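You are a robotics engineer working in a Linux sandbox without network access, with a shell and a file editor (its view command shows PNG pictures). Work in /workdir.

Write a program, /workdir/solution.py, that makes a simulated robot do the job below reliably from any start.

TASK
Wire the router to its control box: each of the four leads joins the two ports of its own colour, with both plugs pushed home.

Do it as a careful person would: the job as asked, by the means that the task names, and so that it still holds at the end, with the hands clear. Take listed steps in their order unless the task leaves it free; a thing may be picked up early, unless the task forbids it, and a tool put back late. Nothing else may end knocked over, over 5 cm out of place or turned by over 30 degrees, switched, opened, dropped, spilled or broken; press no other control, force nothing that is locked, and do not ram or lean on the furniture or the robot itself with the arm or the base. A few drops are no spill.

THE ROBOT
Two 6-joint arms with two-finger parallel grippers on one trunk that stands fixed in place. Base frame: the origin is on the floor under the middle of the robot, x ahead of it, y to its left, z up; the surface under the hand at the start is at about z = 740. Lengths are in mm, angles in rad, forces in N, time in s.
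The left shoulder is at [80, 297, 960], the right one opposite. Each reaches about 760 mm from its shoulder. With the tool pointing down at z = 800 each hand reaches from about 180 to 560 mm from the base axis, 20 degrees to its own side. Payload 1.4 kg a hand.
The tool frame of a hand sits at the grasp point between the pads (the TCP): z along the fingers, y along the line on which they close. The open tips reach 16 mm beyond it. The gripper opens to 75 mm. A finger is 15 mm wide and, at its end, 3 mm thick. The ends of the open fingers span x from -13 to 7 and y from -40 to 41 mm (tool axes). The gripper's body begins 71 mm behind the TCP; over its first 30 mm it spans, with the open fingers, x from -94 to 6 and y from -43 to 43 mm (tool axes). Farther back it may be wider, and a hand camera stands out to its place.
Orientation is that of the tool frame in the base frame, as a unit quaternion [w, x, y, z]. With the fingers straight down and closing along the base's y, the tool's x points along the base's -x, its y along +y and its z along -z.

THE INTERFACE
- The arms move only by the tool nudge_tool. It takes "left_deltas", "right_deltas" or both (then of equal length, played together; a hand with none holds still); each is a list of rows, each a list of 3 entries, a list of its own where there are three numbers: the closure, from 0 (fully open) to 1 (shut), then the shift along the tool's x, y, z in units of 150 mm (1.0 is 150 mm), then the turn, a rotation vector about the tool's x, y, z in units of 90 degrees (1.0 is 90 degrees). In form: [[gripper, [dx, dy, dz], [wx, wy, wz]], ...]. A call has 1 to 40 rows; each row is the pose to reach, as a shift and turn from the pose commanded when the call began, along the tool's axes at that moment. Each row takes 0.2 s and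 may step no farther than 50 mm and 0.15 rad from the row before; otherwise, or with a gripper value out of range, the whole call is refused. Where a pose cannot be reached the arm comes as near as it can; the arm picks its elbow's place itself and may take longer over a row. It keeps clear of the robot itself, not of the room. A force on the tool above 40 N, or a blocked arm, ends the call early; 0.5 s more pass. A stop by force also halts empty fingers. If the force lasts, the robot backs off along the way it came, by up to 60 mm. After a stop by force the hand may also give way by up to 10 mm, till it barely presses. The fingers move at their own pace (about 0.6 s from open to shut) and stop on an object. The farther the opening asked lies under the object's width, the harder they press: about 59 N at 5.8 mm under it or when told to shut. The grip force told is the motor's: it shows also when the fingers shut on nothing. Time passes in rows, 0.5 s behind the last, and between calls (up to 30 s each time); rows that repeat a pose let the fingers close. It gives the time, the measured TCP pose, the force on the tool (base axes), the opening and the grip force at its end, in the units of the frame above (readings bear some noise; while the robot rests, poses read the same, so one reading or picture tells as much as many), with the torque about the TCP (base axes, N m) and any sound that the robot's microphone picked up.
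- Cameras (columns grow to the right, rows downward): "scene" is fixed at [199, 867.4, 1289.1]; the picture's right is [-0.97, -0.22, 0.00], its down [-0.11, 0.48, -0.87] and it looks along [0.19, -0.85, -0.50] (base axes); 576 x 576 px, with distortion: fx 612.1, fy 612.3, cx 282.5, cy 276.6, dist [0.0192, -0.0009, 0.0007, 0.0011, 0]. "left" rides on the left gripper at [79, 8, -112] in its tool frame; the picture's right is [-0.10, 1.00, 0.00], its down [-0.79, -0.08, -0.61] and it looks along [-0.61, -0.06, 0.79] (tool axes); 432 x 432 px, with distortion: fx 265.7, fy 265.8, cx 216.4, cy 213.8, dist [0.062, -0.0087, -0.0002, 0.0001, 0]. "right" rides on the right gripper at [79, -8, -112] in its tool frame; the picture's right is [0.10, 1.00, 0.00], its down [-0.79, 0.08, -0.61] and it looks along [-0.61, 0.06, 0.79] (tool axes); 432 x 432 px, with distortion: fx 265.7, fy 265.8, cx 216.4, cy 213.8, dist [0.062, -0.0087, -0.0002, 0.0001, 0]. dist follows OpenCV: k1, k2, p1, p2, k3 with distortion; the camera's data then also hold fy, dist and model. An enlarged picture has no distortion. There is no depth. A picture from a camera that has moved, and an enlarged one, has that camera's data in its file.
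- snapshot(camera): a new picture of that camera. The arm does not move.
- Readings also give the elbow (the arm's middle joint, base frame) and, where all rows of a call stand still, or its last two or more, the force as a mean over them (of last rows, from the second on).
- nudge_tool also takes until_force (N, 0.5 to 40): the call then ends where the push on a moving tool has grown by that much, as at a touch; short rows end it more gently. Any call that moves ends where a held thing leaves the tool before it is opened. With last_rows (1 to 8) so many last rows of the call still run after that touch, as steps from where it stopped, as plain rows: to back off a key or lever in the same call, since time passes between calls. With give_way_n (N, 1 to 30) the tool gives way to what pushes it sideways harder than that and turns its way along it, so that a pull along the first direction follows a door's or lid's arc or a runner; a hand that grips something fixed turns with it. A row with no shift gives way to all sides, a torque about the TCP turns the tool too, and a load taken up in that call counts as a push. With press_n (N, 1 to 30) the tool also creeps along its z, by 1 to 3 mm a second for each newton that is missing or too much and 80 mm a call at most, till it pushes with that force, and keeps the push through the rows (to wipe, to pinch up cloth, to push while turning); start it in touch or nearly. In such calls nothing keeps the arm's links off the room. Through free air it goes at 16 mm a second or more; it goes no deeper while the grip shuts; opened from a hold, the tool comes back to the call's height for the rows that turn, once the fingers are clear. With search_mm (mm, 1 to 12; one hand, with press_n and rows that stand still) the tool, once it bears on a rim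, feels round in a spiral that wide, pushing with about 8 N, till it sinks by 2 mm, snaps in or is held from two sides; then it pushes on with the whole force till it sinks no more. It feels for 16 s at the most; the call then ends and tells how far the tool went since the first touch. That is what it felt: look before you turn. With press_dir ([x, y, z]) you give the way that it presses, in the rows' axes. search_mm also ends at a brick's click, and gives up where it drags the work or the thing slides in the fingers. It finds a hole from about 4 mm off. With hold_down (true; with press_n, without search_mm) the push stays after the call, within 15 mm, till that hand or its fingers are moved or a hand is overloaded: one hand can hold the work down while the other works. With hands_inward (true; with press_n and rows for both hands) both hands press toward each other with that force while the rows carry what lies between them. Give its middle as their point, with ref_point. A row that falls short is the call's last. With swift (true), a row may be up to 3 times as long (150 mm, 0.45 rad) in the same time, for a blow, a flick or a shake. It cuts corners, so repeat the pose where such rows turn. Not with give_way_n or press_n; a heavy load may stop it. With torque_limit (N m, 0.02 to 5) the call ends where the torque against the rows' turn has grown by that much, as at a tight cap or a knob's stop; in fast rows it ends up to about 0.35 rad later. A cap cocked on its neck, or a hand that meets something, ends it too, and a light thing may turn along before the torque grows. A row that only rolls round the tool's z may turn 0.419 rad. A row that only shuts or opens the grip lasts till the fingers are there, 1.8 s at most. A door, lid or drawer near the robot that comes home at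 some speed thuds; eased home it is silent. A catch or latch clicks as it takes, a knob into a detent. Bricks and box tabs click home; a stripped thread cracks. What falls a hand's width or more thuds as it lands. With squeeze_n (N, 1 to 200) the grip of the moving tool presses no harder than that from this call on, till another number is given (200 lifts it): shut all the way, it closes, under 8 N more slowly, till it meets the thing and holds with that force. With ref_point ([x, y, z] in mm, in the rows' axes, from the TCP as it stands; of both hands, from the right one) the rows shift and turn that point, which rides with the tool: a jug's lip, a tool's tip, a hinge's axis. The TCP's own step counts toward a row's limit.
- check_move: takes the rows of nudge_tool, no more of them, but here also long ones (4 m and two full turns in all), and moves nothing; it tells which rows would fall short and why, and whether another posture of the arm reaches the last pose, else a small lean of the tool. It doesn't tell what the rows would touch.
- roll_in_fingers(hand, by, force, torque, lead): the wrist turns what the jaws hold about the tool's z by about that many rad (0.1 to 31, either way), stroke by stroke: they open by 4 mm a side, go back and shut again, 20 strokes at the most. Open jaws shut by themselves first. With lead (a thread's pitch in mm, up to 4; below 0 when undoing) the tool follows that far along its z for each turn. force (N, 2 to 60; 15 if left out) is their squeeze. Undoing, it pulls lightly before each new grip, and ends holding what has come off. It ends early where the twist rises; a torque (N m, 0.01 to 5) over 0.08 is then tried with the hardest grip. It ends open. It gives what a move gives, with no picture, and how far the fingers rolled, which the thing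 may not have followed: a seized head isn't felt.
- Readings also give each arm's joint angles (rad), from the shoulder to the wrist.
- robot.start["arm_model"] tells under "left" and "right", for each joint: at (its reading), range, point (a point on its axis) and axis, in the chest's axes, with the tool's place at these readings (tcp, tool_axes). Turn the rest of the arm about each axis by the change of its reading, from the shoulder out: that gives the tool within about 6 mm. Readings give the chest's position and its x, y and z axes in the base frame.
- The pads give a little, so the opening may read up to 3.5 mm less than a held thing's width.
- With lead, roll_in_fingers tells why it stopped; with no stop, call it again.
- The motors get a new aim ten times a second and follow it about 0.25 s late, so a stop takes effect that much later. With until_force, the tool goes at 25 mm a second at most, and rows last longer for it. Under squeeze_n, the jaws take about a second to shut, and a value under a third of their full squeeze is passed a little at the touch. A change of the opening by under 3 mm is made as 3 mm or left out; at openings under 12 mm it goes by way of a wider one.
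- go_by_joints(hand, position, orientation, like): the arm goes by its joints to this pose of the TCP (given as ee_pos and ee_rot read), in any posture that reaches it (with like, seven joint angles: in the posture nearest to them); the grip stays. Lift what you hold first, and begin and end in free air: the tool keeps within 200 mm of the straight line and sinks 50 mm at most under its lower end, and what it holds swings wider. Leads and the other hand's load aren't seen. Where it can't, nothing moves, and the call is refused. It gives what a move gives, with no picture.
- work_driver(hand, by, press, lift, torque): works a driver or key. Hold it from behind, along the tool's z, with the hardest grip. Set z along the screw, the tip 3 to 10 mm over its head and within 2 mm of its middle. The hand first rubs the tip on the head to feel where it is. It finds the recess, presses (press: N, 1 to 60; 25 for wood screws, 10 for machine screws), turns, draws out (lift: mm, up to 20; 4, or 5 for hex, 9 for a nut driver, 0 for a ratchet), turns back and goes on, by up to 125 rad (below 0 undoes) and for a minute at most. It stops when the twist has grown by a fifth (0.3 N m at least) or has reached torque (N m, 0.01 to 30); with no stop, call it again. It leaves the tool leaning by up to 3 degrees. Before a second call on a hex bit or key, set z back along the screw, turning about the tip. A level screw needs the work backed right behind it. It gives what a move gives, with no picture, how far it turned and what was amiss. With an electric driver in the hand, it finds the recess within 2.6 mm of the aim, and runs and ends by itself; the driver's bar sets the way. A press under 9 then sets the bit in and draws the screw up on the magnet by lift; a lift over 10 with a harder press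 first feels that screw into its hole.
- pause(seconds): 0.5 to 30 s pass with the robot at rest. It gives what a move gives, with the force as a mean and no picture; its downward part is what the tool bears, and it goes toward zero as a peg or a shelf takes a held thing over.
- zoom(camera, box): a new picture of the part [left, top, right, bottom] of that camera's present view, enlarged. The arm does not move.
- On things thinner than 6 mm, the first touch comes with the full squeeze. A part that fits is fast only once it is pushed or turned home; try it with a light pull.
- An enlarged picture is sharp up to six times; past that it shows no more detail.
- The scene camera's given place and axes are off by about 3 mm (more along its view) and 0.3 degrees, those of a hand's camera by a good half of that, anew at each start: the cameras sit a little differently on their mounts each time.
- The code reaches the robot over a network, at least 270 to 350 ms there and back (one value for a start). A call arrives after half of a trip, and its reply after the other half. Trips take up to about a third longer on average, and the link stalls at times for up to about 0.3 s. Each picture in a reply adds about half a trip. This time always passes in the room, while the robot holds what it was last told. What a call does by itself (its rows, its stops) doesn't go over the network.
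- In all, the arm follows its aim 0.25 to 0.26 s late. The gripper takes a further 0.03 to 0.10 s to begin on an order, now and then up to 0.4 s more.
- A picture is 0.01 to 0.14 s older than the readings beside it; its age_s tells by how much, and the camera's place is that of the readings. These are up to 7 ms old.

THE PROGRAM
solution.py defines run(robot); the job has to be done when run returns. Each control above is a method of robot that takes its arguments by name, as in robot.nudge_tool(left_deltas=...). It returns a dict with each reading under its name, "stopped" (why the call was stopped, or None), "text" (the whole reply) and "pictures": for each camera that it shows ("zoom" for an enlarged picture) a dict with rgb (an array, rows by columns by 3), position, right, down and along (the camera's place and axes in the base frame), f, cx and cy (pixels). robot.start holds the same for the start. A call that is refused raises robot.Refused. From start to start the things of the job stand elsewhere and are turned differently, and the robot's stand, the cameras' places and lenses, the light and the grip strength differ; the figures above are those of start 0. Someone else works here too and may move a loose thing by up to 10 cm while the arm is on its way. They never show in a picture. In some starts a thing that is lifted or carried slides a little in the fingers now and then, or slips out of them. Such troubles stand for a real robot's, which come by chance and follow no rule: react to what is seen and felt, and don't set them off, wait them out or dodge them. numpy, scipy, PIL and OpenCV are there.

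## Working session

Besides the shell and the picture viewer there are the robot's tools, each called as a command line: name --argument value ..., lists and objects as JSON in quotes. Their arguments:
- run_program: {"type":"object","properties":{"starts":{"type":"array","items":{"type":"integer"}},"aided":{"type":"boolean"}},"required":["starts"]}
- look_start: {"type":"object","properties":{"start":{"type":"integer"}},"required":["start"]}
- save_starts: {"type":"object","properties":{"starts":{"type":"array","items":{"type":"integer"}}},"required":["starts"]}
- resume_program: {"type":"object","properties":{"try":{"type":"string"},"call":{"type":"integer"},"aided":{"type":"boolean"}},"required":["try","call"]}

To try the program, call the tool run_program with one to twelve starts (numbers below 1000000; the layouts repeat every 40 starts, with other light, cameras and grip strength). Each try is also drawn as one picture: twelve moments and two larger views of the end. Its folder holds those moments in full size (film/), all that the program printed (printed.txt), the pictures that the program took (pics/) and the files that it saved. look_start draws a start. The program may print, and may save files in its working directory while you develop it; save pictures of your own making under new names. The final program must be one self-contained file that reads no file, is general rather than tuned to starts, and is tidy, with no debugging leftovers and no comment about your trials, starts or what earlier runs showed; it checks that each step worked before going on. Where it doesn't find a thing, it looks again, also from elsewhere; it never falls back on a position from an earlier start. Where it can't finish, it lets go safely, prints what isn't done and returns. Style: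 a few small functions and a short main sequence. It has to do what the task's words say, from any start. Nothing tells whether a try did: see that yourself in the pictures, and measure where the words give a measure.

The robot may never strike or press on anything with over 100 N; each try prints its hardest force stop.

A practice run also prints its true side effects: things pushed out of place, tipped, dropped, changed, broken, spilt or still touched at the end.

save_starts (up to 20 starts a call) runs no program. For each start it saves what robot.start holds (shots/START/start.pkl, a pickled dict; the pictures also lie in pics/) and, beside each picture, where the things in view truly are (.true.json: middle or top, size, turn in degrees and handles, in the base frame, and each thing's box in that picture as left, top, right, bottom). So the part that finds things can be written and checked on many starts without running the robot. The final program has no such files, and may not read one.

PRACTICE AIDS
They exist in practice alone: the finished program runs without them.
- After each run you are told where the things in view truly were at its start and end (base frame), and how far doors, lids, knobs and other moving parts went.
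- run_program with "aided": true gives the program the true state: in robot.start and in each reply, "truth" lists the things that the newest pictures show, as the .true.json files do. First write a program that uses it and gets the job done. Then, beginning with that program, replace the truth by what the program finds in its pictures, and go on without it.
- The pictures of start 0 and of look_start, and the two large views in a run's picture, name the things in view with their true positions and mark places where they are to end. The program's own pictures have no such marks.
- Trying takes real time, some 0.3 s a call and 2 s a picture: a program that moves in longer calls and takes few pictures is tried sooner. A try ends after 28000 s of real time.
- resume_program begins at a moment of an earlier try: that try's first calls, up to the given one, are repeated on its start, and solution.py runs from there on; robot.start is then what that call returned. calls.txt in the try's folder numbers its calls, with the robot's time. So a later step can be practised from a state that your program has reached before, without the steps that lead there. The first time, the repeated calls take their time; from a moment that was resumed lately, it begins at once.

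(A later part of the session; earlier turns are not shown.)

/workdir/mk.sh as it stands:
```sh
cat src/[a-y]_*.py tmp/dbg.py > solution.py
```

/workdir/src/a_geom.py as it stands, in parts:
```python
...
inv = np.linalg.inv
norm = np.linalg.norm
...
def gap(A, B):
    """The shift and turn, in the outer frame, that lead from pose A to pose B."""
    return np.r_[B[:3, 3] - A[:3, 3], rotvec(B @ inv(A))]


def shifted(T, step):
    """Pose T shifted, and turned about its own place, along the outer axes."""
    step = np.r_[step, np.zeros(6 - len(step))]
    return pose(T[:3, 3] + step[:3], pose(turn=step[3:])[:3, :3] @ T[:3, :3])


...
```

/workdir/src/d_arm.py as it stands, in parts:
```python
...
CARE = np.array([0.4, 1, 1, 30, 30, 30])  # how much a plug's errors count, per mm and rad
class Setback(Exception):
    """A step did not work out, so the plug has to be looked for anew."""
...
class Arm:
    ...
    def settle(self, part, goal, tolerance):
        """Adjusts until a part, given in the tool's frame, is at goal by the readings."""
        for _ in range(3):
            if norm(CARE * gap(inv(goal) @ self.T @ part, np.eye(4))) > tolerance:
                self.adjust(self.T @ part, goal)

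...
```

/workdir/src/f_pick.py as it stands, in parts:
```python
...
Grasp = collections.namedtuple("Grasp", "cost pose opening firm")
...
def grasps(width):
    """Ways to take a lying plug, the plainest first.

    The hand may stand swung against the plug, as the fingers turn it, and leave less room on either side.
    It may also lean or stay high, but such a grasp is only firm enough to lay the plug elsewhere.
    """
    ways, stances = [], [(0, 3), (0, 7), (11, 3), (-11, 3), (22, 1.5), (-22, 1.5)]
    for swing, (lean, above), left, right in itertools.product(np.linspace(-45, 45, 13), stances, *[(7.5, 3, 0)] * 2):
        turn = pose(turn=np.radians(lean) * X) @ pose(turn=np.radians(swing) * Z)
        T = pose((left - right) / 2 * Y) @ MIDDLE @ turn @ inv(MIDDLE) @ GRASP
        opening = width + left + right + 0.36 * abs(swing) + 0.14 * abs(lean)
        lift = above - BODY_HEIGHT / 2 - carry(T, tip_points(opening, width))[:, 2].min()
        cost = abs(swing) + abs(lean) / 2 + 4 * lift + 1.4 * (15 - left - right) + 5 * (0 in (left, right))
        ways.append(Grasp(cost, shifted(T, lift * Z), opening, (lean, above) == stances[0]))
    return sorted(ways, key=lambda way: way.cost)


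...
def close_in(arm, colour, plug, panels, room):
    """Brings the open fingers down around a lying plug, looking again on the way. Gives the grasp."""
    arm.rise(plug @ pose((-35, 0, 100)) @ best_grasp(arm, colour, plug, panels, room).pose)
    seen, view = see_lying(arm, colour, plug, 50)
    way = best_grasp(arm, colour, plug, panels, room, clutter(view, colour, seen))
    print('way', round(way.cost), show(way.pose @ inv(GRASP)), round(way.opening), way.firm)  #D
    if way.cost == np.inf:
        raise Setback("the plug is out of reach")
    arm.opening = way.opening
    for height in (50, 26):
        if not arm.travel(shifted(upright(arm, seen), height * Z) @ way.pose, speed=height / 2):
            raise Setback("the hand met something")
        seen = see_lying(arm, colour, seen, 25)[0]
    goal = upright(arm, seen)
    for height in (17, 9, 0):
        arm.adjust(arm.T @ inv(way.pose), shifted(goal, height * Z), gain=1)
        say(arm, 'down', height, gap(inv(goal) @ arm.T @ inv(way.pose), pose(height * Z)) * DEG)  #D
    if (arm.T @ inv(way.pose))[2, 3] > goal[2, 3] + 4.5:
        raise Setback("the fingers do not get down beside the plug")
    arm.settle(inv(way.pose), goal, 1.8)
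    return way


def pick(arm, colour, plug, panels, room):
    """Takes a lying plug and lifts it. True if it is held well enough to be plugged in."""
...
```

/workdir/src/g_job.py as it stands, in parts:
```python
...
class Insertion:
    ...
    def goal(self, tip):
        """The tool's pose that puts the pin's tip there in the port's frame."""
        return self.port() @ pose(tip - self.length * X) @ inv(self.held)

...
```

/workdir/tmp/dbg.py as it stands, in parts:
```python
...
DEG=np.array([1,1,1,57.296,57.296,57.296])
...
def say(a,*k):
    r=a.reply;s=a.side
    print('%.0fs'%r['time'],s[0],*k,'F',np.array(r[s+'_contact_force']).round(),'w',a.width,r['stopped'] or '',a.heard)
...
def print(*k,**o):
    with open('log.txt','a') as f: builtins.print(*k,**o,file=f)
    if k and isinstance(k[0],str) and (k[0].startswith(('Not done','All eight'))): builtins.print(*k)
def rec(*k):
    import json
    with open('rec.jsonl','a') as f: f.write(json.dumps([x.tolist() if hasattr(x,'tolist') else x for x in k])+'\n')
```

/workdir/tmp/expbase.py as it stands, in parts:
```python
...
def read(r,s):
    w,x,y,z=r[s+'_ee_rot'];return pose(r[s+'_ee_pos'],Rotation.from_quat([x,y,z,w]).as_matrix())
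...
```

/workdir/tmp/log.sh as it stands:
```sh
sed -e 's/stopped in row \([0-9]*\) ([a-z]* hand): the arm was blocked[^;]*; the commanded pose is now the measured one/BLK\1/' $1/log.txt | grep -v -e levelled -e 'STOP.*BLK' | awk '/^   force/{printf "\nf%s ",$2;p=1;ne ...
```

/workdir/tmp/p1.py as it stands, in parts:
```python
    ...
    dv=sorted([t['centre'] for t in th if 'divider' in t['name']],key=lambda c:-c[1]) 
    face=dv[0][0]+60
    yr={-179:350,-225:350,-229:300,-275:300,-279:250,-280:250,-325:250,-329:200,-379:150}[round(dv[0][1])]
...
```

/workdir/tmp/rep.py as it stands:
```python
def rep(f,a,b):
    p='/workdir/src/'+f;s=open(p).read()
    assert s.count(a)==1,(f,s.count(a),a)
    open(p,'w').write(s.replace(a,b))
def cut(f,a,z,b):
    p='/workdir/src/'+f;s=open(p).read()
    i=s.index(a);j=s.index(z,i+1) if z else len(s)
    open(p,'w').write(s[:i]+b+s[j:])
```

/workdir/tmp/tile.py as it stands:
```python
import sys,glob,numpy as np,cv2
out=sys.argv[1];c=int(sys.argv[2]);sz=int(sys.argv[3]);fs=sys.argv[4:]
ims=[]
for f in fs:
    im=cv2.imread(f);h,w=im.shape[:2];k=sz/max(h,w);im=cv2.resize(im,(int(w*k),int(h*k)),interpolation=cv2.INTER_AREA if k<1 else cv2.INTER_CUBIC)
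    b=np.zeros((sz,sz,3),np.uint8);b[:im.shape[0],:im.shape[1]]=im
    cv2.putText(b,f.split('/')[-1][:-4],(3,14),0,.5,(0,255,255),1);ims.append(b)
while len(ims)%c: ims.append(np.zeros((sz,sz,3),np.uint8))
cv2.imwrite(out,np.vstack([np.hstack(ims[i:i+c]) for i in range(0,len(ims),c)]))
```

```bash
cd /workdir && cat > tmp/ed.py <<'EOF'
exec(open('/workdir/tmp/rep.py').read())
rep('f_pick.py','(11, 3), (-11, 3), (22, 1.5), (-22, 1.5)]','(11, 2), (-11, 2), (22, 0.5), (-22, 0.5)]')
rep('f_pick.py','''        ways.append(Grasp(cost, shifted(T, lift * Z), opening, (lean, above) == stances[0]))''','''        if lift < 4.4:
            ways.append(Grasp(cost, shifted(T, lift * Z), opening, (lean, above) == stances[0]))''')
EOF
python3 tmp/ed.py; sed -i 's/^    face=dv\[0\]\[0\]+60/    if not dv: continue\n    face=dv[0][0]+60/' tmp/p1.py; python3 tmp/p1.py | tail -n +2; sh mk.sh
```

```text
1 left 28 80 cost 38 (0.0 0.0 3.6 | -22.0 0.0 0.0) 27 False room 10.7 0.29s
1 left 41 -123 cost 18 (0.0 -0.0 3.1 | 11.0 0.0 0.0) 35 False room 8.1 0.04s
1 right 41 -123 cost 23 (-0.5 1.9 0.3 | 0.0 0.0 15.0) 34 True room 7.8 0.05s
2 left 28 79 cost 38 (0.0 0.0 3.6 | -22.0 0.0 0.0) 27 False room 10.7 0.08s
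2 left 61 -123 cost 16 (-0.5 4.1 0.3 | 0.0 0.0 15.0) 38 True room 19.4 0.12s
2 right 61 -123 cost 9 (-0.1 2.1 0.3 | 0.0 0.0 7.5) 36 True room 18.5 0.02s
4 left 35 51 cost 27 (-0.1 -2.1 3.8 | -10.9 -1.4 -7.4) 37 False room 7.5 0.05s
4 right 35 51 cost 48 (-0.1 -1.9 5.1 | -21.8 -2.8 -7.0) 30 False room 17.2 0.67s
4 right 14 -152 cost 44 (0.0 -0.0 3.6 | 22.0 0.0 0.0) 27 False room 6.0 0.08s
7 left 29 151 cost 30 (0.0 0.0 3.1 | -11.0 0.0 0.0) 35 False room 5.0 0.03s
7 left 45 -51 cost 15 (-0.1 -0.2 0.3 | 0.0 0.0 7.5) 31 True room 9.8 0.02s
7 right 45 -51 cost 39 (-2.1 8.0 0.3 | 0.0 0.0 30.0) 44 True room 5.8 0.24s
9 left 57 104 cost 1 (0.0 0.0 0.3 | 0.0 0.0 0.0) 33 True room 12.0 0.01s
9 right 27 -98 cost 45 (-0.1 -1.7 3.1 | 10.9 -1.4 7.4) 30 False room 6.1 0.09s
10 left 2 146 cost 78 (0.0 3.8 3.9 | -22.0 0.0 0.0) 29 False room 1.0 0.18s
10 left 53 -54 cost 9 (-0.1 2.1 0.3 | 0.0 0.0 7.5) 36 True room 11.5 0.07s
10 right 53 -54 cost 16 (-0.5 4.1 0.3 | 0.0 0.0 15.0) 38 True room 11.2 0.05s
18 left 22 155 cost 18 (0.0 0.0 3.1 | -11.0 0.0 0.0) 35 False room 8.1 0.04s
18 left 33 -47 cost 28 (0.0 -2.3 2.6 | 11.0 0.0 0.0) 30 False room 6.1 0.03s
18 right 33 -47 cost 56 (-2.1 5.6 5.1 | 9.6 -5.5 29.5) 41 False room 7.6 0.30s
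26 left 3 155 cost 46 (-0.1 -2.1 3.8 | -10.9 -1.4 -7.4) 37 False room 3.8 0.08s
26 left 41 -47 cost 18 (0.0 -0.0 3.1 | 11.0 0.0 0.0) 35 False room 8.1 0.05s
26 right 41 -47 cost 24 (-0.5 1.9 0.3 | 0.0 0.0 15.0) 34 True room 6.7 0.08s
33 left 48 39 cost 8 (0.0 2.2 0.3 | 0.0 0.0 0.0) 28 True room 8.0 0.01s
33 left 26 -161 cost 12 (0.0 -2.2 0.3 | 0.0 0.0 0.0) 28 True room 6.2 0.02s
33 right 26 -161 cost 38 (-2.1 5.7 0.3 | 0.0 0.0 30.0) 39 True room 9.2 0.13s
34 left 56 91 cost 1 (0.0 0.0 0.3 | 0.0 0.0 0.0) 33 True room 11.0 0.02s
34 left 22 -111 cost 55 (-0.1 0.4 4.6 | 21.8 -2.8 7.0) 27 False room 7.1 0.76s
34 right 22 -111 cost 55 (-0.1 0.4 4.6 | 21.8 -2.8 7.0) 27 False room 7.1 0.16s
37 left 57 56 cost 1 (0.0 0.0 0.3 | 0.0 0.0 0.0) 33 True room 12.0 0.01s
37 right 57 56 cost 65 (-0.5 -2.3 5.9 | -21.3 -5.6 -14.0) 29 False room 41.8 1.17s
37 right 22 -145 cost 42 (0.0 -3.8 3.9 | 22.0 0.0 0.0) 29 False room 7.9 0.06s
```

run_program --starts '[1,3,4,10]'

```text
start 1: the program ran to its end; ended at 793 s after 449 calls; force stops 0; side effects: none; picture: runs/017_start1/film.png
truly, at the start (base frame, mm): yellow lead middle [290.0, 98.0, 743.0]; yellow plug middle [291.0, 357.0, 748.0], turned 0.0 degrees; yellow plug middle [290.0, -162.0, 748.0], turned 180.0 degrees; red lead middle [328.0, 78.0, 743.0]; red plug middle [335.0, 338.0, 748.0], turned -1.0 degrees; red plug middle [323.0, -181.0, 748.0], turned 179.0 degrees; green lead middle [391.0, 171.0, 743.0]; green plug middle [407.0, 432.0, 748.0], turned -3.0 degrees; green plug middle [377.0, -91.0, 748.0], turned 177.0 degrees; blue lead middle [454.0, 119.0, 743.0]; blue plug middle [462.0, 380.0, 748.0], turned -1.0 degrees; blue plug middle [449.0, -143.0, 748.0], turned 179.0 degrees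; short divider middle [430.0, -229.0, 789.0], turned 0.0 degrees; short divider middle [430.0, -275.0, 789.0], turned 0.0 degrees; side slat middle [410.0, -330.0, 763.0], turned 0.0 degrees; side slat middle [410.0, -368.0, 763.0], turned 0.0 degrees
truly, at the end (base frame, mm): yellow lead middle [393.0, 116.0, 776.0]; yellow plug middle [473.0, 323.0, 785.0], turned -90.0 degrees; yellow plug middle [473.0, -89.0, 785.0], turned -91.0 degrees; red lead middle [346.0, 161.0, 760.0]; red plug middle [473.0, 277.0, 785.0], turned -90.0 degrees; red plug middle [472.0, 50.0, 785.0], turned -92.0 degrees; green lead middle [353.0, 102.0, 759.0]; green plug middle [475.0, 231.0, 785.0], turned -90.0 degrees; green plug middle [475.0, -43.0, 785.0], turned -51.0 degrees; blue lead middle [379.0, 184.0, 758.0]; blue plug middle [474.0, 369.0, 784.0], turned -89.0 degrees; blue plug middle [474.0, 3.0, 785.0], turned -90.0 degrees; side slat middle [410.0, -406.0, 763.0], turned 0.0 degrees; handle bar middle [312.0, -590.0, 749.0], turned -90.0 degrees; side slat middle [410.0, -368.0, 763.0], turned 0.0 degrees; side slat middle [410.0, -330.0, 763.0], turned 0.0 degrees
All eight plugs are home.

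start 3: the program ran to its end; ended at 977 s after 550 calls; force stops 0; side effects: none; picture: runs/017_start3/film.png
truly, at the start (base frame, mm): yellow lead middle [371.0, 83.0, 744.0]; yellow plug middle [319.0, 334.0, 748.0], turned 18.0 degrees; yellow plug middle [372.0, -173.0, 748.0], turned -179.0 degrees; red lead middle [377.0, 242.0, 744.0]; red plug middle [365.0, 501.0, 748.0], turned -1.0 degrees; red plug middle [445.0, 0.0, 751.0], turned -146.0 degrees; green lead middle [442.0, 191.0, 743.0]; green plug middle [451.0, 453.0, 748.0], turned -2.0 degrees; green plug middle [435.0, -71.0, 748.0], turned 178.0 degrees; blue lead middle [517.0, 130.0, 743.0]; blue plug middle [505.0, 391.0, 748.0], turned 3.0 degrees; blue plug middle [531.0, -131.0, 748.0], turned -177.0 degrees; side slat middle [460.0, -356.0, 763.0], turned 0.0 degrees; side slat middle [460.0, -318.0, 763.0], turned 0.0 degrees; side slat middle [460.0, -280.0, 763.0], turned 0.0 degrees; handle bar middle [362.0, -540.0, 749.0], turned -90.0 degrees
truly, at the end (base frame, mm): yellow lead middle [437.0, 167.0, 769.0]; yellow plug middle [522.0, 372.0, 785.0], turned -87.0 degrees; yellow plug middle [523.0, -38.0, 785.0], turned -92.0 degrees; red lead middle [415.0, 210.0, 760.0]; red plug middle [523.0, 327.0, 785.0], turned -90.0 degrees; red plug middle [523.0, 99.0, 785.0], turned -90.0 degrees; green lead middle [423.0, 125.0, 758.0]; green plug middle [525.0, 281.0, 785.0], turned -90.0 degrees; green plug middle [525.0, 7.0, 785.0], turned -90.0 degrees; blue lead middle [428.0, 234.0, 757.0]; blue plug middle [524.0, 418.0, 784.0], turned -89.0 degrees; blue plug middle [524.0, 54.0, 785.0], turned -91.0 degrees; handle bar middle [362.0,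 -540.0, 749.0], turned -90.0 degrees; side slat middle [460.0, -356.0, 763.0], turned 0.0 degrees; side slat middle [460.0, -318.0, 763.0], turned 0.0 degrees; side slat middle [460.0, -280.0, 763.0], turned 0.0 degrees
All eight plugs are home.

start 4: the program ran to its end; ended at 763 s after 455 calls; force stops 0; side effects: none; picture: runs/017_start4/film.png
truly, at the start (base frame, mm): yellow lead middle [341.0, -11.0, 743.0]; yellow plug middle [333.0, 249.0, 748.0], turned 2.0 degrees; yellow plug middle [350.0, -270.0, 748.0], turned -178.0 degrees; red lead middle [394.0, -24.0, 743.0]; red plug middle [391.0, 236.0, 748.0], turned 1.0 degrees; red plug middle [397.0, -283.0, 748.0], turned -179.0 degrees; green lead middle [439.0, 19.0, 743.0]; green plug middle [431.0, 281.0, 748.0], turned 2.0 degrees; green plug middle [449.0, -243.0, 748.0], turned -178.0 degrees; blue lead middle [514.0, -60.0, 743.0]; blue plug middle [505.0, 201.0, 748.0], turned 2.0 degrees; blue plug middle [526.0, -322.0, 748.0], turned -178.0 degrees; short divider middle [480.0, -379.0, 789.0], turned 0.0 degrees; short divider middle [480.0, -425.0, 789.0], turned 0.0 degrees; side slat middle [460.0, -480.0, 763.0], turned 0.0 degrees
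truly, at the end (base frame, mm): yellow lead middle [441.0, -34.0, 774.0]; yellow plug middle [523.0, 172.0, 785.0], turned -88.0 degrees; yellow plug middle [522.0, -239.0, 784.0], turned -90.0 degrees; red lead middle [398.0, 13.0, 759.0]; red plug middle [523.0, 127.0, 785.0], turned -90.0 degrees; red plug middle [522.0, -102.0, 785.0], turned -88.0 degrees; green lead middle [405.0, -52.0, 758.0]; green plug middle [525.0, 81.0, 785.0], turned -90.0 degrees; green plug middle [525.0, -193.0, 785.0], turned -90.0 degrees; blue lead middle [429.0, 35.0, 758.0]; blue plug middle [524.0, 219.0, 785.0], turned -89.0 degrees; blue plug middle [524.0, -147.0, 785.0], turned -90.0 degrees; short divider middle [480.0, -425.0, 789.0], turned 0.0 degrees; side slat middle [460.0, -480.0, 763.0], turned 0.0 degrees; short divider middle [480.0, -379.0, 789.0], turned 0.0 degrees; side slat middle [460.0, -518.0, 763.0], turned 0.0 degrees
All eight plugs are home.

start 10: the program ran to its end; ended at 753 s after 469 calls; force stops 0; side effects: none; picture: runs/017_start10/film.png
truly, at the start (base frame, mm): yellow lead middle [333.0, 26.0, 743.0]; yellow plug middle [331.0, 285.0, 748.0], turned 0.0 degrees; yellow plug middle [335.0, -234.0, 748.0], turned -180.0 degrees; red lead middle [384.0, 143.0, 743.0]; red plug middle [389.0, 402.0, 748.0], turned -1.0 degrees; red plug middle [380.0, -117.0, 748.0], turned 179.0 degrees; green lead middle [415.0, 39.0, 743.0]; green plug middle [435.0, 300.0, 748.0], turned -4.0 degrees; green plug middle [395.0, -222.0, 748.0], turned 176.0 degrees; blue lead middle [511.0, 136.0, 743.0]; blue plug middle [538.0, 396.0, 748.0], turned -6.0 degrees; blue plug middle [487.0, -124.0, 748.0], turned 174.0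 degrees; short divider middle [480.0, -279.0, 789.0], turned 0.0 degrees; short divider middle [480.0, -325.0, 789.0], turned 0.0 degrees; side slat middle [460.0, -380.0, 763.0], turned 0.0 degrees
truly, at the end (base frame, mm): yellow lead middle [443.0, 65.0, 775.0]; yellow plug middle [523.0, 273.0, 785.0], turned -89.0 degrees; yellow plug middle [523.0, -139.0, 785.0], turned -90.0 degrees; red lead middle [397.0, 112.0, 759.0]; red plug middle [523.0, 227.0, 785.0], turned -90.0 degrees; red plug middle [523.0, -1.0, 785.0], turned -90.0 degrees; green lead middle [404.0, 45.0, 758.0]; green plug middle [525.0, 181.0, 785.0], turned -90.0 degrees; green plug middle [525.0, -93.0, 785.0], turned -90.0 degrees; blue lead middle [429.0, 133.0, 758.0]; blue plug middle [524.0, 319.0, 784.0], turned -89.0 degrees; blue plug middle [524.0, -47.0, 785.0], turned -90.0 degrees; side slat middle [460.0, -456.0, 763.0], turned 0.0 degrees; side slat middle [460.0, -418.0, 763.0], turned 0.0 degrees; side slat middle [460.0, -380.0, 763.0], turned 0.0 degrees; handle bar middle [362.0, -640.0, 749.0], turned -90.0 degrees
All eight plugs are home.
```

View /workdir/runs/017_start1/film.png

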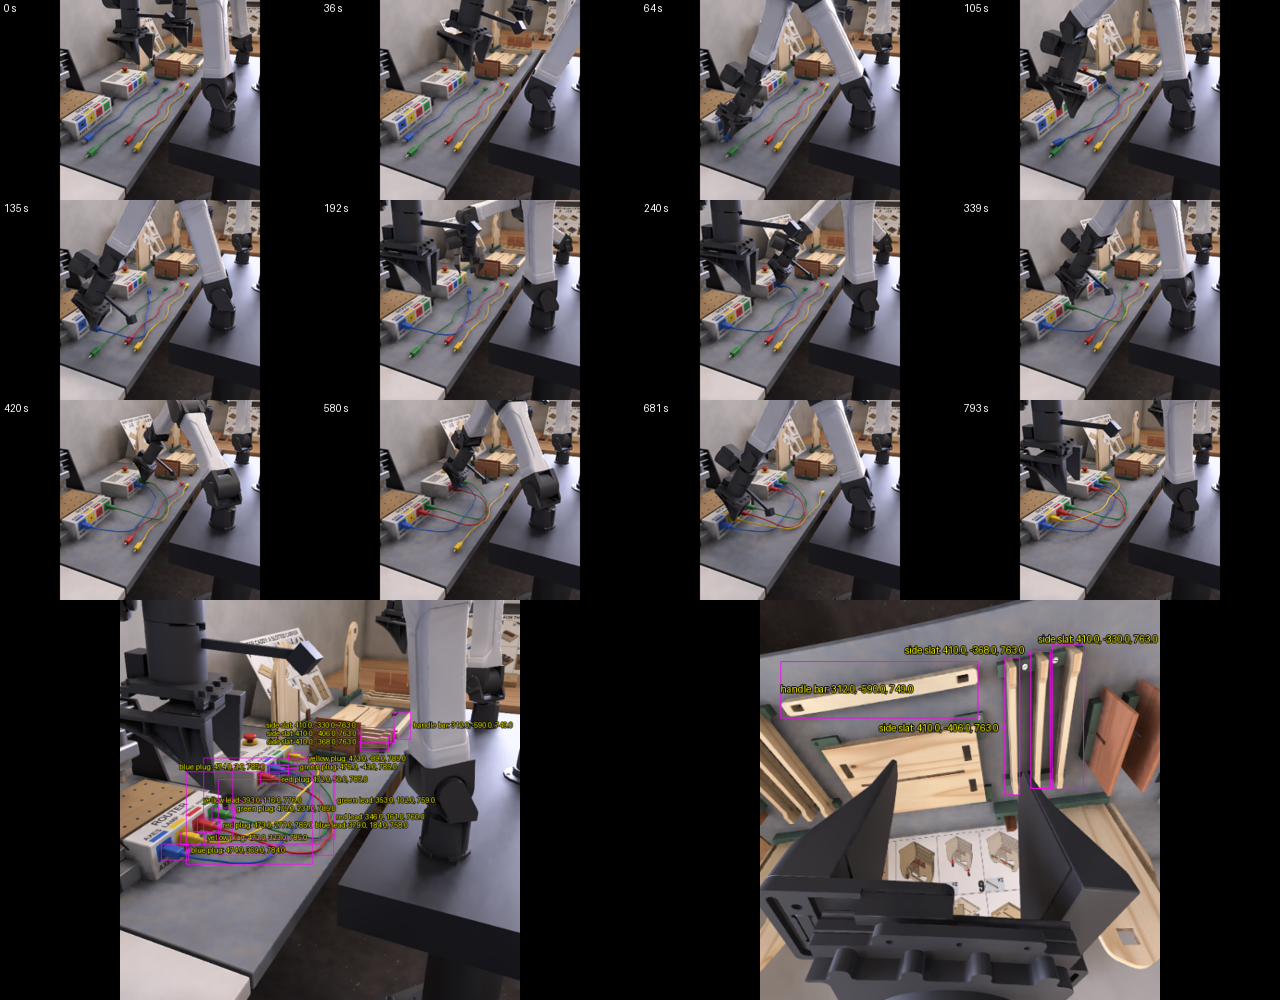

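```bash
cd /workdir; cat > tmp/brief.sh <<'EOF'
for d in "$@"; do echo "## $d"; sh tmp/log.sh $d | awk '/^=====/{printf "\n%s %s:",$2,$3;n=0;next} /^way/{printf " way %s %s",$2,$NF=="True"?"":"loose"; next} / shut /{printf " w%s",$(NF);next} /put down/{printf " PUT";next} /box: /{sub(/.*box: /,"");printf " !%s!",$0;next} /^f[0-9]/{printf " %s%s",$1,/snap|click/?"s":"";next} /STOP/{printf " STOP";next} /PANEL|REFUSED/{printf " %s",$0} /^(All|Not)/{printf "\n%s",$0} END{print ""}' | sed 's/ f8//g; s/ f10 f19/ f19/g'; done
EOF
sh tmp/brief.sh runs/017_start*; sh tmp/log.sh runs/017_start1 | tail -3;  sh tmp/log.sh runs/017_start1 | grep -A40 "== green right" | cut -c1-130
```

```text
## runs/017_start1

blue left: way 38 loose w18.3 PUT
blue left: way 8  w16.8 f19 f25s
blue right: way 9  w17.1 f19 f25s
green left: way 1  w14.8 f19 f25
green right: way 1  w14.8 f19
red left: way 1  w14.8 f19 f25s
red right: way 1  w14.8 f19 f25s
yellow left: way 1  w15.1 f19 f25s
yellow right: way 1  w14.8 f19
All eight plugs are home.
## runs/017_start10

blue left: way 44 loose w17.4 PUT
blue left: way 1  w17.1 f19 f25s
blue right: way 1  w17.1 f19 f25s
green left: way 1  w14.9 f19 f25
green right: way 16  w15.2 f19 f25s
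red left: way 1  w14.9 f19s
red right: way 1  w14.9 f19 f25s
yellow left: way 1  w14.9 f19 f25s
yellow right: way 24  w15.2 f19 f25s
All eight plugs are home.
## runs/017_start3

blue left: way 27 loose w17.2 PUT
blue left: way 1  w17.0 f19 f25 f30 f34s
blue right: way 1  w17.0 f19 f25s
green left: way 7  w15.0 f19 f25
green right: way 1  w15.0 f19 f25
red left: way 1  w15.0 f19 f25
red right: way 1  w17.2 STOP PUT
red right: way 8  w14.7 PUT !the plug is not clearly seen in the fingers!
red right: way 1  w15.2 f19s
yellow left: way 16  w15.2 f19
yellow right: way 1  w15.0 f19
All eight plugs are home.
## runs/017_start4

blue left: way 29 loose w16.7 PUT
blue left: way 1  w16.8 f19 f25s
blue right: way 1  !the fingers do not get down beside the plug!
blue right: way 1  w16.7 f19
green left: way 1  w15.0 f19 f25
green right: way 1  w14.6 f19s
red left: way 9  w14.8 f19 f25s
red right: way 1  w14.6 f19s
yellow left: way 9  w15.0 f19 f25s
yellow right: way 9  w15.0 f19 f25s
All eight plugs are home.
[156] yellow 0.77 -0.0; red 0.76 0.2; green 0.50 0.3; blue 0.66 0.7; panel blue 0.89 (489.6 316.4 785.0 | 0.0 0.2 3.9)
[157] yellow 0.61 -0.2; red 0.76 0.4; green 0.79 0.5; blue 0.71 -0.1; panel red 0.89 (491.6 -25.2 785.0 | 0.0 0.3 -1.1)
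All eight plugs are home.
===== green right 7
[65] blue 0.60 -0.4; panel red 0.97 (491.2 -26.3 785.0 | -0.0 -0.0 -1.2)
[66] plug green 1.0 (382.3 -134.1 748.2 | 0.4 0.5 -81.9)
costs {'left': 11, 'right': 16}
[67] plug green 0.88 (378.4 -142.7 756.1 | -2.1 -3.3 -78.0)
way 1 (0.0 0.0 0.3 | 0.0 0.0 0.0) 31 True
[68] plug green 0.91 (376.8 -141.7 757.3 | -1.4 -3.2 -77.6)
[69] plug green 0.88 (376.8 -140.0 757.2 | -1.6 -2.7 -77.8)
374s l down 17 [-0.1  0.9 -1.3 -0.5  0.2 -0.4] F [0. 1. 4.] w 31.3  
376s l down 9 [-0.2  0.5  0.8 -0.4  0.1 -0.3] F [1. 1. 2.] w 31.3  
377s l down 0 [-1.1 -1.1 -0.6 -0.8  0.3 -0.4] F [ 1. -1.  3.] w 31.3  
380s l shut F [ 0. -0.  4.] w 14.8  
[70] held 0.71 (0.7 -0.8 -0.2 | -0.8 0.3 -0.4)
[71] [72] held 0.74 (0.5 -0.9 -0.3 | -0.6 0.8 -0.4)
[73] 395s l tip (-19.7 0.4 -6.8 | 1.1 0.2 0.4) 0.38 F [-1.  1.  2.] w 14.8  
[74] 398s l tip (-8.7 -0.9 0.8 | 0.4 -0.9 0.2) 0.47 F [-6.  6.  0.] w 14.8  
[75] 400s l tip (-4.3 -0.3 1.8 | -0.4 -0.6 0.3) 0.49 F [-8.  7.  1.] w 14.8  
[76] 402s l tip (-4.1 0.5 -0.6 | -0.2 -0.2 -0.4) 0.49 F [-7.  6.  1.] w 14.8  
[77] 405s l tip (-0.8 -2.1 1.6 | -0.6 -0.5 -0.4) 0.53 F [-8.  8.  1.] w 14.8  
[78] 407s l tip (0.6 -0.8 1.5 | -0.6 -0.5 -0.2) 0.53 F [-5.  5.  2.] w 14.8  
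[79] 410s l tip (0.9 0.8 -1.7 | -0.4 -0.2 -0.1) 0.50 F [-6.  6.  1.] w 14.8  
[80] 412s l tip (1.1 1.0 -2.0 | -0.1 -0.2 -0.4) 0.50 F [-8.  9.  1.] w 14.8  
[81] 415s l tip (1.2 0.8 -2.0 | 0.1 0.0 -0.3) 0.49 F [-10.   8.   0.] w 14.8  
[82] 417s l tip (3.3 -0.0 -0.1 | -0.0 -0.3 -0.2) 0.52 F [-7.  8.  1.] w 14.8  
f10 [83] 420s l tip (9.1 -0.0 -0.0 | -0.6 -1.0 0.6) 0.57 F [-15.   8.   1.] w 14.8  
f19 [84] [85] held 0.73 (0.4 -0.7 -0.1 | -0.2 0.5 0.1)
423s l tip (14.6 0.4 0.3 | -0.4 -2.0 1.3) 0.58 F [-24.   7.  -0.] w 14.8  snap
===== red left 7
[86] green 0.56 0.4; blue 0.60 0.5; panel blue 0.94 (489.7 315.8 785.0 | 0.0 -0.0 3.9)
[87] plug red 1.0 (331.9 360.7 746.8 | 0.8 -0.5 92.6)
costs {'left': 1, 'right': 'x'}
[88] plug red 1.0 (341.2 357.9 748.0 | -3.0 -0.8 91.4)
way 1 (0.0 0.0 0.3 | 0.0 0.0 0.0) 31 True
[89] plug red 1.0 (340.4 359.5 748.8 | -3.1 -0.9 91.9)
[90] plug red 1.0 (339.1 359.3 748.7 | -3.0 -0.8 91.9)
459s l down 17 [-1.3  0.4  0.2  0.1 -0.2 -0. ] F [ 0. -1.  3.] w 30.7  
461s l down 9 [-0.3 -0.5  0.2 -0.1  0.2 -0.1] F [-0.  2.  4.] w 30.7  
462s l down 0 [ 0.4  0.6 -0.4  0.1  0.2 -0.2] F [-0.  1.  3.] w 30.7  
464s l shut F [0. 0. 4.] w 14.8  
[91] held 0.77 (-1.7 -0.6 -0.1 | 0.3 0.4 -0.3)
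[92] [93] held 0.8 (-1.6 -0.6 -0.1 | 0.4 0.4 0.3)
```

```bash
cd /workdir && sh tmp/log.sh runs/017_start3 | grep -A22 "== red right" | head -48 | cut -c1-200; sh tmp/log.sh runs/017_start4 | grep -A12 "== blue right" | head -14| cut -c1-130; sh tmp/log.sh runs/017_start3 | grep "^f" | head -7 | cut -c1-140
```

```text
===== red right 7
[113] green 0.57 -0.1; blue 0.57 -0.0; panel red 0.93 (534.5 32.6 785.0 | 0.0 0.5 -0.0)
[114] plug red 0.41 (425.6 -9.5 748.2 | -0.3 1.6 -56.6)
[115] plug red 0.08 (412.3 337.6 742.2 | 0.0 0.4 -161.2)
[116] plug red 0.24 (336.6 221.1 746.9 | -0.1 0.4 -82.3)
[117] green 0.60 -0.7; blue 0.21 0.1; panel red 0.65 (537.5 30.9 785.0 | 0.0 0.2 -0.1)
[118] plug red 0.54 (429.5 -10.3 747.0 | -0.5 0.7 -57.3)
costs {'left': 1, 'right': 56}
[119] plug red 0.81 (425.9 -14.8 747.5 | -1.2 0.7 -57.5)
way 1 (0.0 0.0 0.3 | 0.0 0.0 0.0) 31 True
[120] plug red 0.82 (427.4 -13.1 747.4 | -1.7 0.7 -57.4)
[121] plug red 0.75 (429.1 -11.0 746.9 | -1.9 1.3 -57.0)
591s l down 17 [ 3.   1.9  0.6  0.1  0.1 -0. ] F [-3.  1.  2.] w 31.3  
593s l down 9 [ 0.2 -1.4 -2.5  0.1  0.9 -0.2] F [-1.  0.  5.] w 31.3  
594s l down 0 [-3.4 -3.9 -3.3 -0.1  1.6 -0.2] F [-0. -0.  4.] w 31.5  
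601s l shut F [-3.  4.  4.] w 17.2  
608s l STOP F [ 1. -1. -0.] w 0.0 stopped in row 1 (left hand): the held thing left the tool; the commanded pose is now the measured one 
611s l put down (427.3 37.9 748.0 | 0.0 0.0 -57.3) F [ 1. -1.  4.] w 0.0  
===== red right 7
[122] green 0.41 0.8; blue 0.51 -0.1; panel red 0.94 (535.4 31.6 785.0 | 0.0 0.5 -0.0)
[123] plug red 0.81 (409.1 -38.8 749.3 | -1.0 -2.7 -83.2)
costs {'left': 1, 'right': 79}
[124] plug red 0.62 (408.9 -35.8 754.9 | -1.4 3.0 -77.2)
way 8 (0.0 0.0 0.3 | 0.0 0.0 0.0) 31 True
[125] plug red 0.52 (407.6 -30.4 758.5 | -6.3 8.6 -78.7)
[126] plug red 0.63 (410.4 -31.2 755.9 | -11.3 10.0 -79.5)
655s l down 17 [ 4.5  2.6  3.3  0.7 -1.1 -0.1] F [-8.  5.  2.] w 31.5  
656s l down 9 [-1.9 -1.3 -3.8  0.2  0.   0.5] F [-6.  3.  2.] w 31.5  
658s l down 0 [-1.   0.8  0.   1.2 -0.7  0.7] F [-6.  3.  2.] w 31.5  
660s l shut F [-5.  3.  2.] w 14.7  
[127] held 0.2 (4.3 -0.6 0.8 | 0.1 -5.0 0.2)
670s l put down (386.3 -18.3 748.0 | 0.0 0.0 -83.2) F [-1.  1.  8.] w 14.7  
red plug, right box: the plug is not clearly seen in the fingers
===== red right 10
[128] green 0.42 0.4; blue 0.56 -0.1; panel red 0.94 (534.7 32.6 785.0 | -0.0 0.4 0.0)
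[129] plug red 1.0 (380.3 -16.3 748.0 | -0.7 0.1 -81.6)
costs {'left': 1, 'right': 86}
[130] plug red 1.0 (380.5 -21.5 748.8 | -1.3 -1.6 -82.3)
way 1 (0.0 0.0 0.3 | 0.0 0.0 0.0) 31 True
[131] plug red 0.96 (381.6 -20.0 748.7 | -2.0 -1.4 -82.0)
[132] plug red 0.83 (383.6 -17.0 748.3 | -2.1 -1.2 -81.7)
716s l down 17 [-0.6 -0.4 -0.4 -0.1  0.2 -0.3] F [ 1. -1.  2.] w 31.1  
717s l down 9 [ 1.   0.8  0.   0.2 -0.1  0. ] F [-1. -0.  3.] w 31.1  
719s l down 0 [ 0.  -0.4 -0.8  0.2  0.   0.2] F [ 1. -0.  4.] w 31.1  
721s l shut F [ 1. -1.  4.] w 15.2  
[133] held 0.64 (1.2 0.3 -1.1 | 1.3 -0.8 0.7)
[134] [135] held 0.75 (1.7 0.2 -1.3 | 1.8 -0.8 0.4)
[136] 736s l tip (-26.9 0.9 -8.6 | 0.5 1.3 -0.1) 0.29 F [-3. -0.  3.] w 15.2  
===== blue right 7
[28] panel red 1.0 (539.4 -184.1 785.0 | 0.0 0.1 -3.8)
[29] plug blue 1.0 (499.2 -203.4 745.5 | -1.9 -0.5 -73.3)
costs {'left': 103, 'right': 1}
[30] plug blue 1.0 (510.2 -186.8 752.7 | 5.0 1.3 -72.7)
way 1 (0.0 0.0 0.3 | 0.0 0.0 0.0) 33 True
[31] plug blue 0.97 (510.2 -187.5 755.9 | 6.1 1.0 -72.8)
[32] plug blue 0.98 (506.3 -185.8 753.5 | 6.0 0.9 -72.4)
186s r down 17 [-0.9  1.2  1.3  0.7 -0.2  0.4] F [-3. -3.  2.] w 33.3  
187s r down 9 [-1.1  0.   1.8  0.3  0.3  0.5] F [-0. -2.  3.] w 33.3  
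188s r down 0 [ 0.7 -5.4 -4.4 -0.8  0.2 -0.2] F [ 1. -1.  4.] w 33.3  
blue plug, right box: the fingers do not get down beside the plug
===== blue right 7
[33] panel red 1.0 (539.8 -183.8 785.0 | -0.0 0.1 -3.7)
f8 [25] 160s l tip (4.3 0.2 -0.2 | 0.3 -0.1 0.0) 0.40 F [-16.  -2.  -0.] w 17.0  
f10 [26] 163s l tip (7.3 0.2 -0.2 | 0.4 -0.5 -0.1) 0.42 F [-14.  -1.  -1.] w 17.0  
f19 [27] 167s l tip (8.8 0.3 -0.2 | 0.6 -0.9 -0.1) 0.41 F [-0.  0.  1.] w 17.0 BLK8 
f25 [28] 172s l tip (11.6 0.3 -0.0 | 0.4 -1.5 0.2) 0.44 F [ 1. -0. -2.] w 17.0 BLK17 
f30 [29] 177s l tip (11.8 0.3 0.0 | 0.4 -1.6 0.2) 0.44 F [ 1.  1. -3.] w 17.0 BLK17 
f34 [30] 182s l tip (13.0 0.4 0.1 | 0.6 -2.0 0.3) 0.44 F [ 1.  1. -1.] w 17.0 BLK17 snap
f8 [49] 274s l tip (4.1 0.3 -0.1 | -0.2 0.1 0.4) 0.52 F [-12.   4.   0.] w 17.0  
```

```bash
cd /workdir && python3 tmp/tile.py tmp/t.png 4 300 runs/017_start3/d{114,119,121,124,126,127}.jpg runs/017_start4/d{032,034}.jpg; sh tmp/log.sh runs/017_start4 | grep -A10 "== blue right" | tail -11| cut -c1-130; grep -h " down 0" runs/017_start*/log.txt | cut -d[ -f2 | cut -c1-34 | paste - - - 
```

```text
===== blue right 7
[33] panel red 1.0 (539.8 -183.8 785.0 | -0.0 0.1 -3.7)
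[34] plug blue 1.0 (499.6 -203.4 745.7 | -2.1 -0.5 -73.2)
costs {'left': 103, 'right': 1}
[35] plug blue 0.99 (509.9 -186.8 752.4 | 5.0 1.1 -72.8)
way 1 (0.0 0.0 0.3 | 0.0 0.0 0.0) 33 True
[36] plug blue 0.98 (509.6 -187.8 755.4 | 5.9 0.8 -72.8)
[37] plug blue 0.98 (506.0 -186.3 753.7 | 6.1 0.9 -72.5)
215s r down 17 [-0.4 -2.9 -3.5 -0.   0.   0.4] F [ 0. -1.  2.] w 33.0  
217s r down 9 [-0.6 -0.9  0.1  0.1  0.2  0.4] F [ 1. -0.  3.] w 33.0  
218s r down 0 [-0.6  0.8  0.6  0.2  0.3  0.2] F [ 1. -0.  3.] w 33.0  
 0.  -2.   1.  -0.8 -0.6  0.2] F 	-0.1 -0.8 -0.2  0.1 -0.6 -0.1] F 	 0.2 -0.3  0.5  0.2 -0.1  0. ] F 
-0.3 -0.3 -0.4 -0.2 -0.2 -0. ] F 	-1.1 -1.1 -0.6 -0.8  0.3 -0.4] F 	 0.4  0.6 -0.4  0.1  0.2 -0.2] F 
-0.3  1.  -1.5 -0.6  0.1  0.1] F 	-0.6  1.2 -0.6  0.3 -0.  -0.3] F 	-0.9 -0.2 -0.9 -0.7  0.1 -0.5] F 
-0.4  0.3 -1.5 -0.   0.3 -0.3] F 	 0.4 -0.8  0.8 -0.2 -0.   0.2] F 	-0.7  2.5  0.   0.2 -0.5  0.1] F 
-0.7  0.7 -0.6 -0.4  0.6 -0.5] F 	 1.5 -0.6  0.  -0.4 -0.2 -0.2] F 	 0.   1.  -0.7  0.6  0.3 -0.7] F 
 0.   0.9  2.1  1.3 -1.9  0.7] F 	-0.6 -3.3  1.7 -0.8  0.5  0.5] F 	 1.4 -1.4 -1.  -0.6 -0.3 -0.1] F 
-0.1 -0.9  0.1 -0.5 -0.3 -0.1] F 	-0.4  0.7 -0.6  0.9 -0.9  0.3] F 	0.3 1.  0.4 0.5 0.2 0.1] F 
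 0.1 -1.5  0.1  0.1 -0.7  0.2] F 	-1.  -1.2 -1.6 -0.1  0.4  0.3] F 	-1.  -0.2  0.6  0.2 -0.4 -0. ] F 
-3.4 -3.9 -3.3 -0.1  1.6 -0.2] F 	-1.   0.8  0.   1.2 -0.7  0.7] F 	 0.  -0.4 -0.8  0.2  0.   0.2] F 
 1.6  1.7 -0.9  0.4 -0.6 -0.1] F 	 0.   0.1  0.2  0.2 -0.1 -0. ] F 	-0.1  0.1  0.1  0.1 -0.  -0.1] F 
 0.6 -1.3 -0.4 -0.5  0.1 -0.2] F 	 0.7 -5.4 -4.4 -0.8  0.2 -0.2] F 	-0.6  0.8  0.6  0.2  0.3  0.2] F 
-0.1 -0.8 -0.  -0.1  0.4  0. ] F 	-1.2  1.3 -1.   0.2 -0.2  0.4] F 	 1.1  1.  -1.6  0.  -0.4 -0. ] F 
-0.5  1.5  0.5  0.4  0.4  0.4] F 	 0.7  1.9 -0.5  0.1 -0.3 -0.3] F 	 1.  -2.9 -1.4 -0.5 -0.4  0. ] F 
```

View /workdir/tmp/t.png

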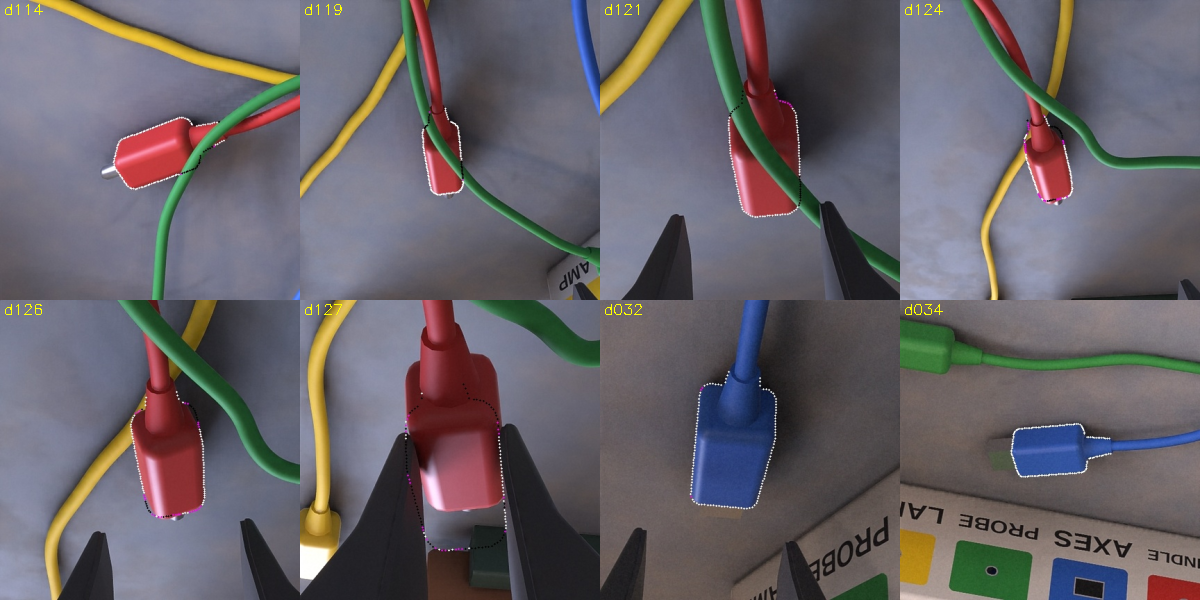

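```bash
cd /workdir && cat > tmp/ed.py <<'EOF'
exec(open('/workdir/tmp/rep.py').read())
rep('f_pick.py','''    if (arm.T @ inv(way.pose))[2, 3] > goal[2, 3] + 4.5:
        raise Setback("the fingers do not get down beside the plug")
    arm.settle(inv(way.pose), goal, 1.8)
''','''    arm.settle(inv(way.pose), goal, 1.8)
    if (arm.T @ inv(way.pose))[2, 3] > goal[2, 3] + 4.5:
        say(arm, 'blocked', gap(inv(goal) @ arm.T @ inv(way.pose), np.eye(4)) * DEG)  #D
        raise Setback("the fingers do not get down beside the plug")
''')
rep('d_arm.py','''        for _ in range(3):
            if norm(CARE''','''        for _ in range(2):
            if norm(CARE''')
EOF
python3 tmp/ed.py; sh mk.sh
cat > tmp/r1.py <<'EOF'
import json,glob,numpy as np
np.set_printoptions(precision=1,suppress=True,linewidth=170)
R=[json.loads(l)+[f] for f in sorted(glob.glob('/workdir/runs/*/rec.jsonl')) for l in open(f)]
print(len(R))
for side in ('left','right'):
  S=[r for r in R if r[1]==side and r[6]>22]
  o,q,lead,last=(np.array([r[k] for r in S]) for k in (2,3,4,5))
  for j in range(6):
    out=[]
    for s in (1,-1):
        m=(last[:,j]*s>6e-3)&(lead[:,j]*s>0)
        e=(o-q)[m,j]*1e3;l=lead[m,j]*1e3
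        out.append('n%3d lag %5.1f sd %4.1f model %5.1f res %4.1f'%(m.sum(),np.median(e),e.std(),np.median(l),(e-l).std()))
    print(side,j,' | '.join(out))
EOF
python3 tmp/r1.py
```

```text
420
left 0 n 57 lag   5.3 sd  4.4 model   7.0 res  4.4 | n 73 lag  -3.8 sd  5.2 model  -7.0 res  5.2
left 1 n123 lag  17.5 sd  6.4 model  21.8 res  7.5 | n 55 lag -19.4 sd 11.6 model -22.0 res 10.3
left 2 n 70 lag  13.0 sd  5.3 model  17.0 res  5.3 | n 94 lag -21.0 sd 10.1 model -17.0 res 10.1
left 3 n 93 lag  15.9 sd 10.6 model  16.0 res 10.6 | n 82 lag -13.9 sd  4.5 model -16.0 res  4.5
left 4 n 68 lag  14.6 sd  5.5 model  12.0 res  5.5 | n 45 lag -12.4 sd  2.9 model -12.0 res  2.9
left 5 n 61 lag  10.8 sd  4.7 model  10.0 res  4.7 | n 75 lag -10.1 sd  5.6 model -10.0 res  5.6
right 0 n 30 lag   4.3 sd  5.4 model   7.0 res  5.4 | n 51 lag  -4.6 sd  4.5 model  -7.0 res  4.5
right 1 n 80 lag  15.8 sd  6.6 model  18.6 res  7.0 | n 12 lag -25.2 sd  6.9 model -23.7 res  5.1
right 2 n 24 lag  10.7 sd  4.8 model  17.0 res  4.8 | n 66 lag -20.0 sd  9.0 model -17.0 res  9.0
right 3 n 63 lag  12.8 sd  8.0 model  16.0 res  8.0 | n 30 lag -10.7 sd  5.3 model -16.0 res  5.3
right 4 n 50 lag   8.9 sd  6.9 model  12.0 res  6.9 | n 11 lag -11.4 sd  2.8 model -12.0 res  2.8
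right 5 n 36 lag   8.2 sd  5.6 model  10.0 res  5.6 | n 44 lag  -9.9 sd  4.3 model -10.0 res  4.3
```

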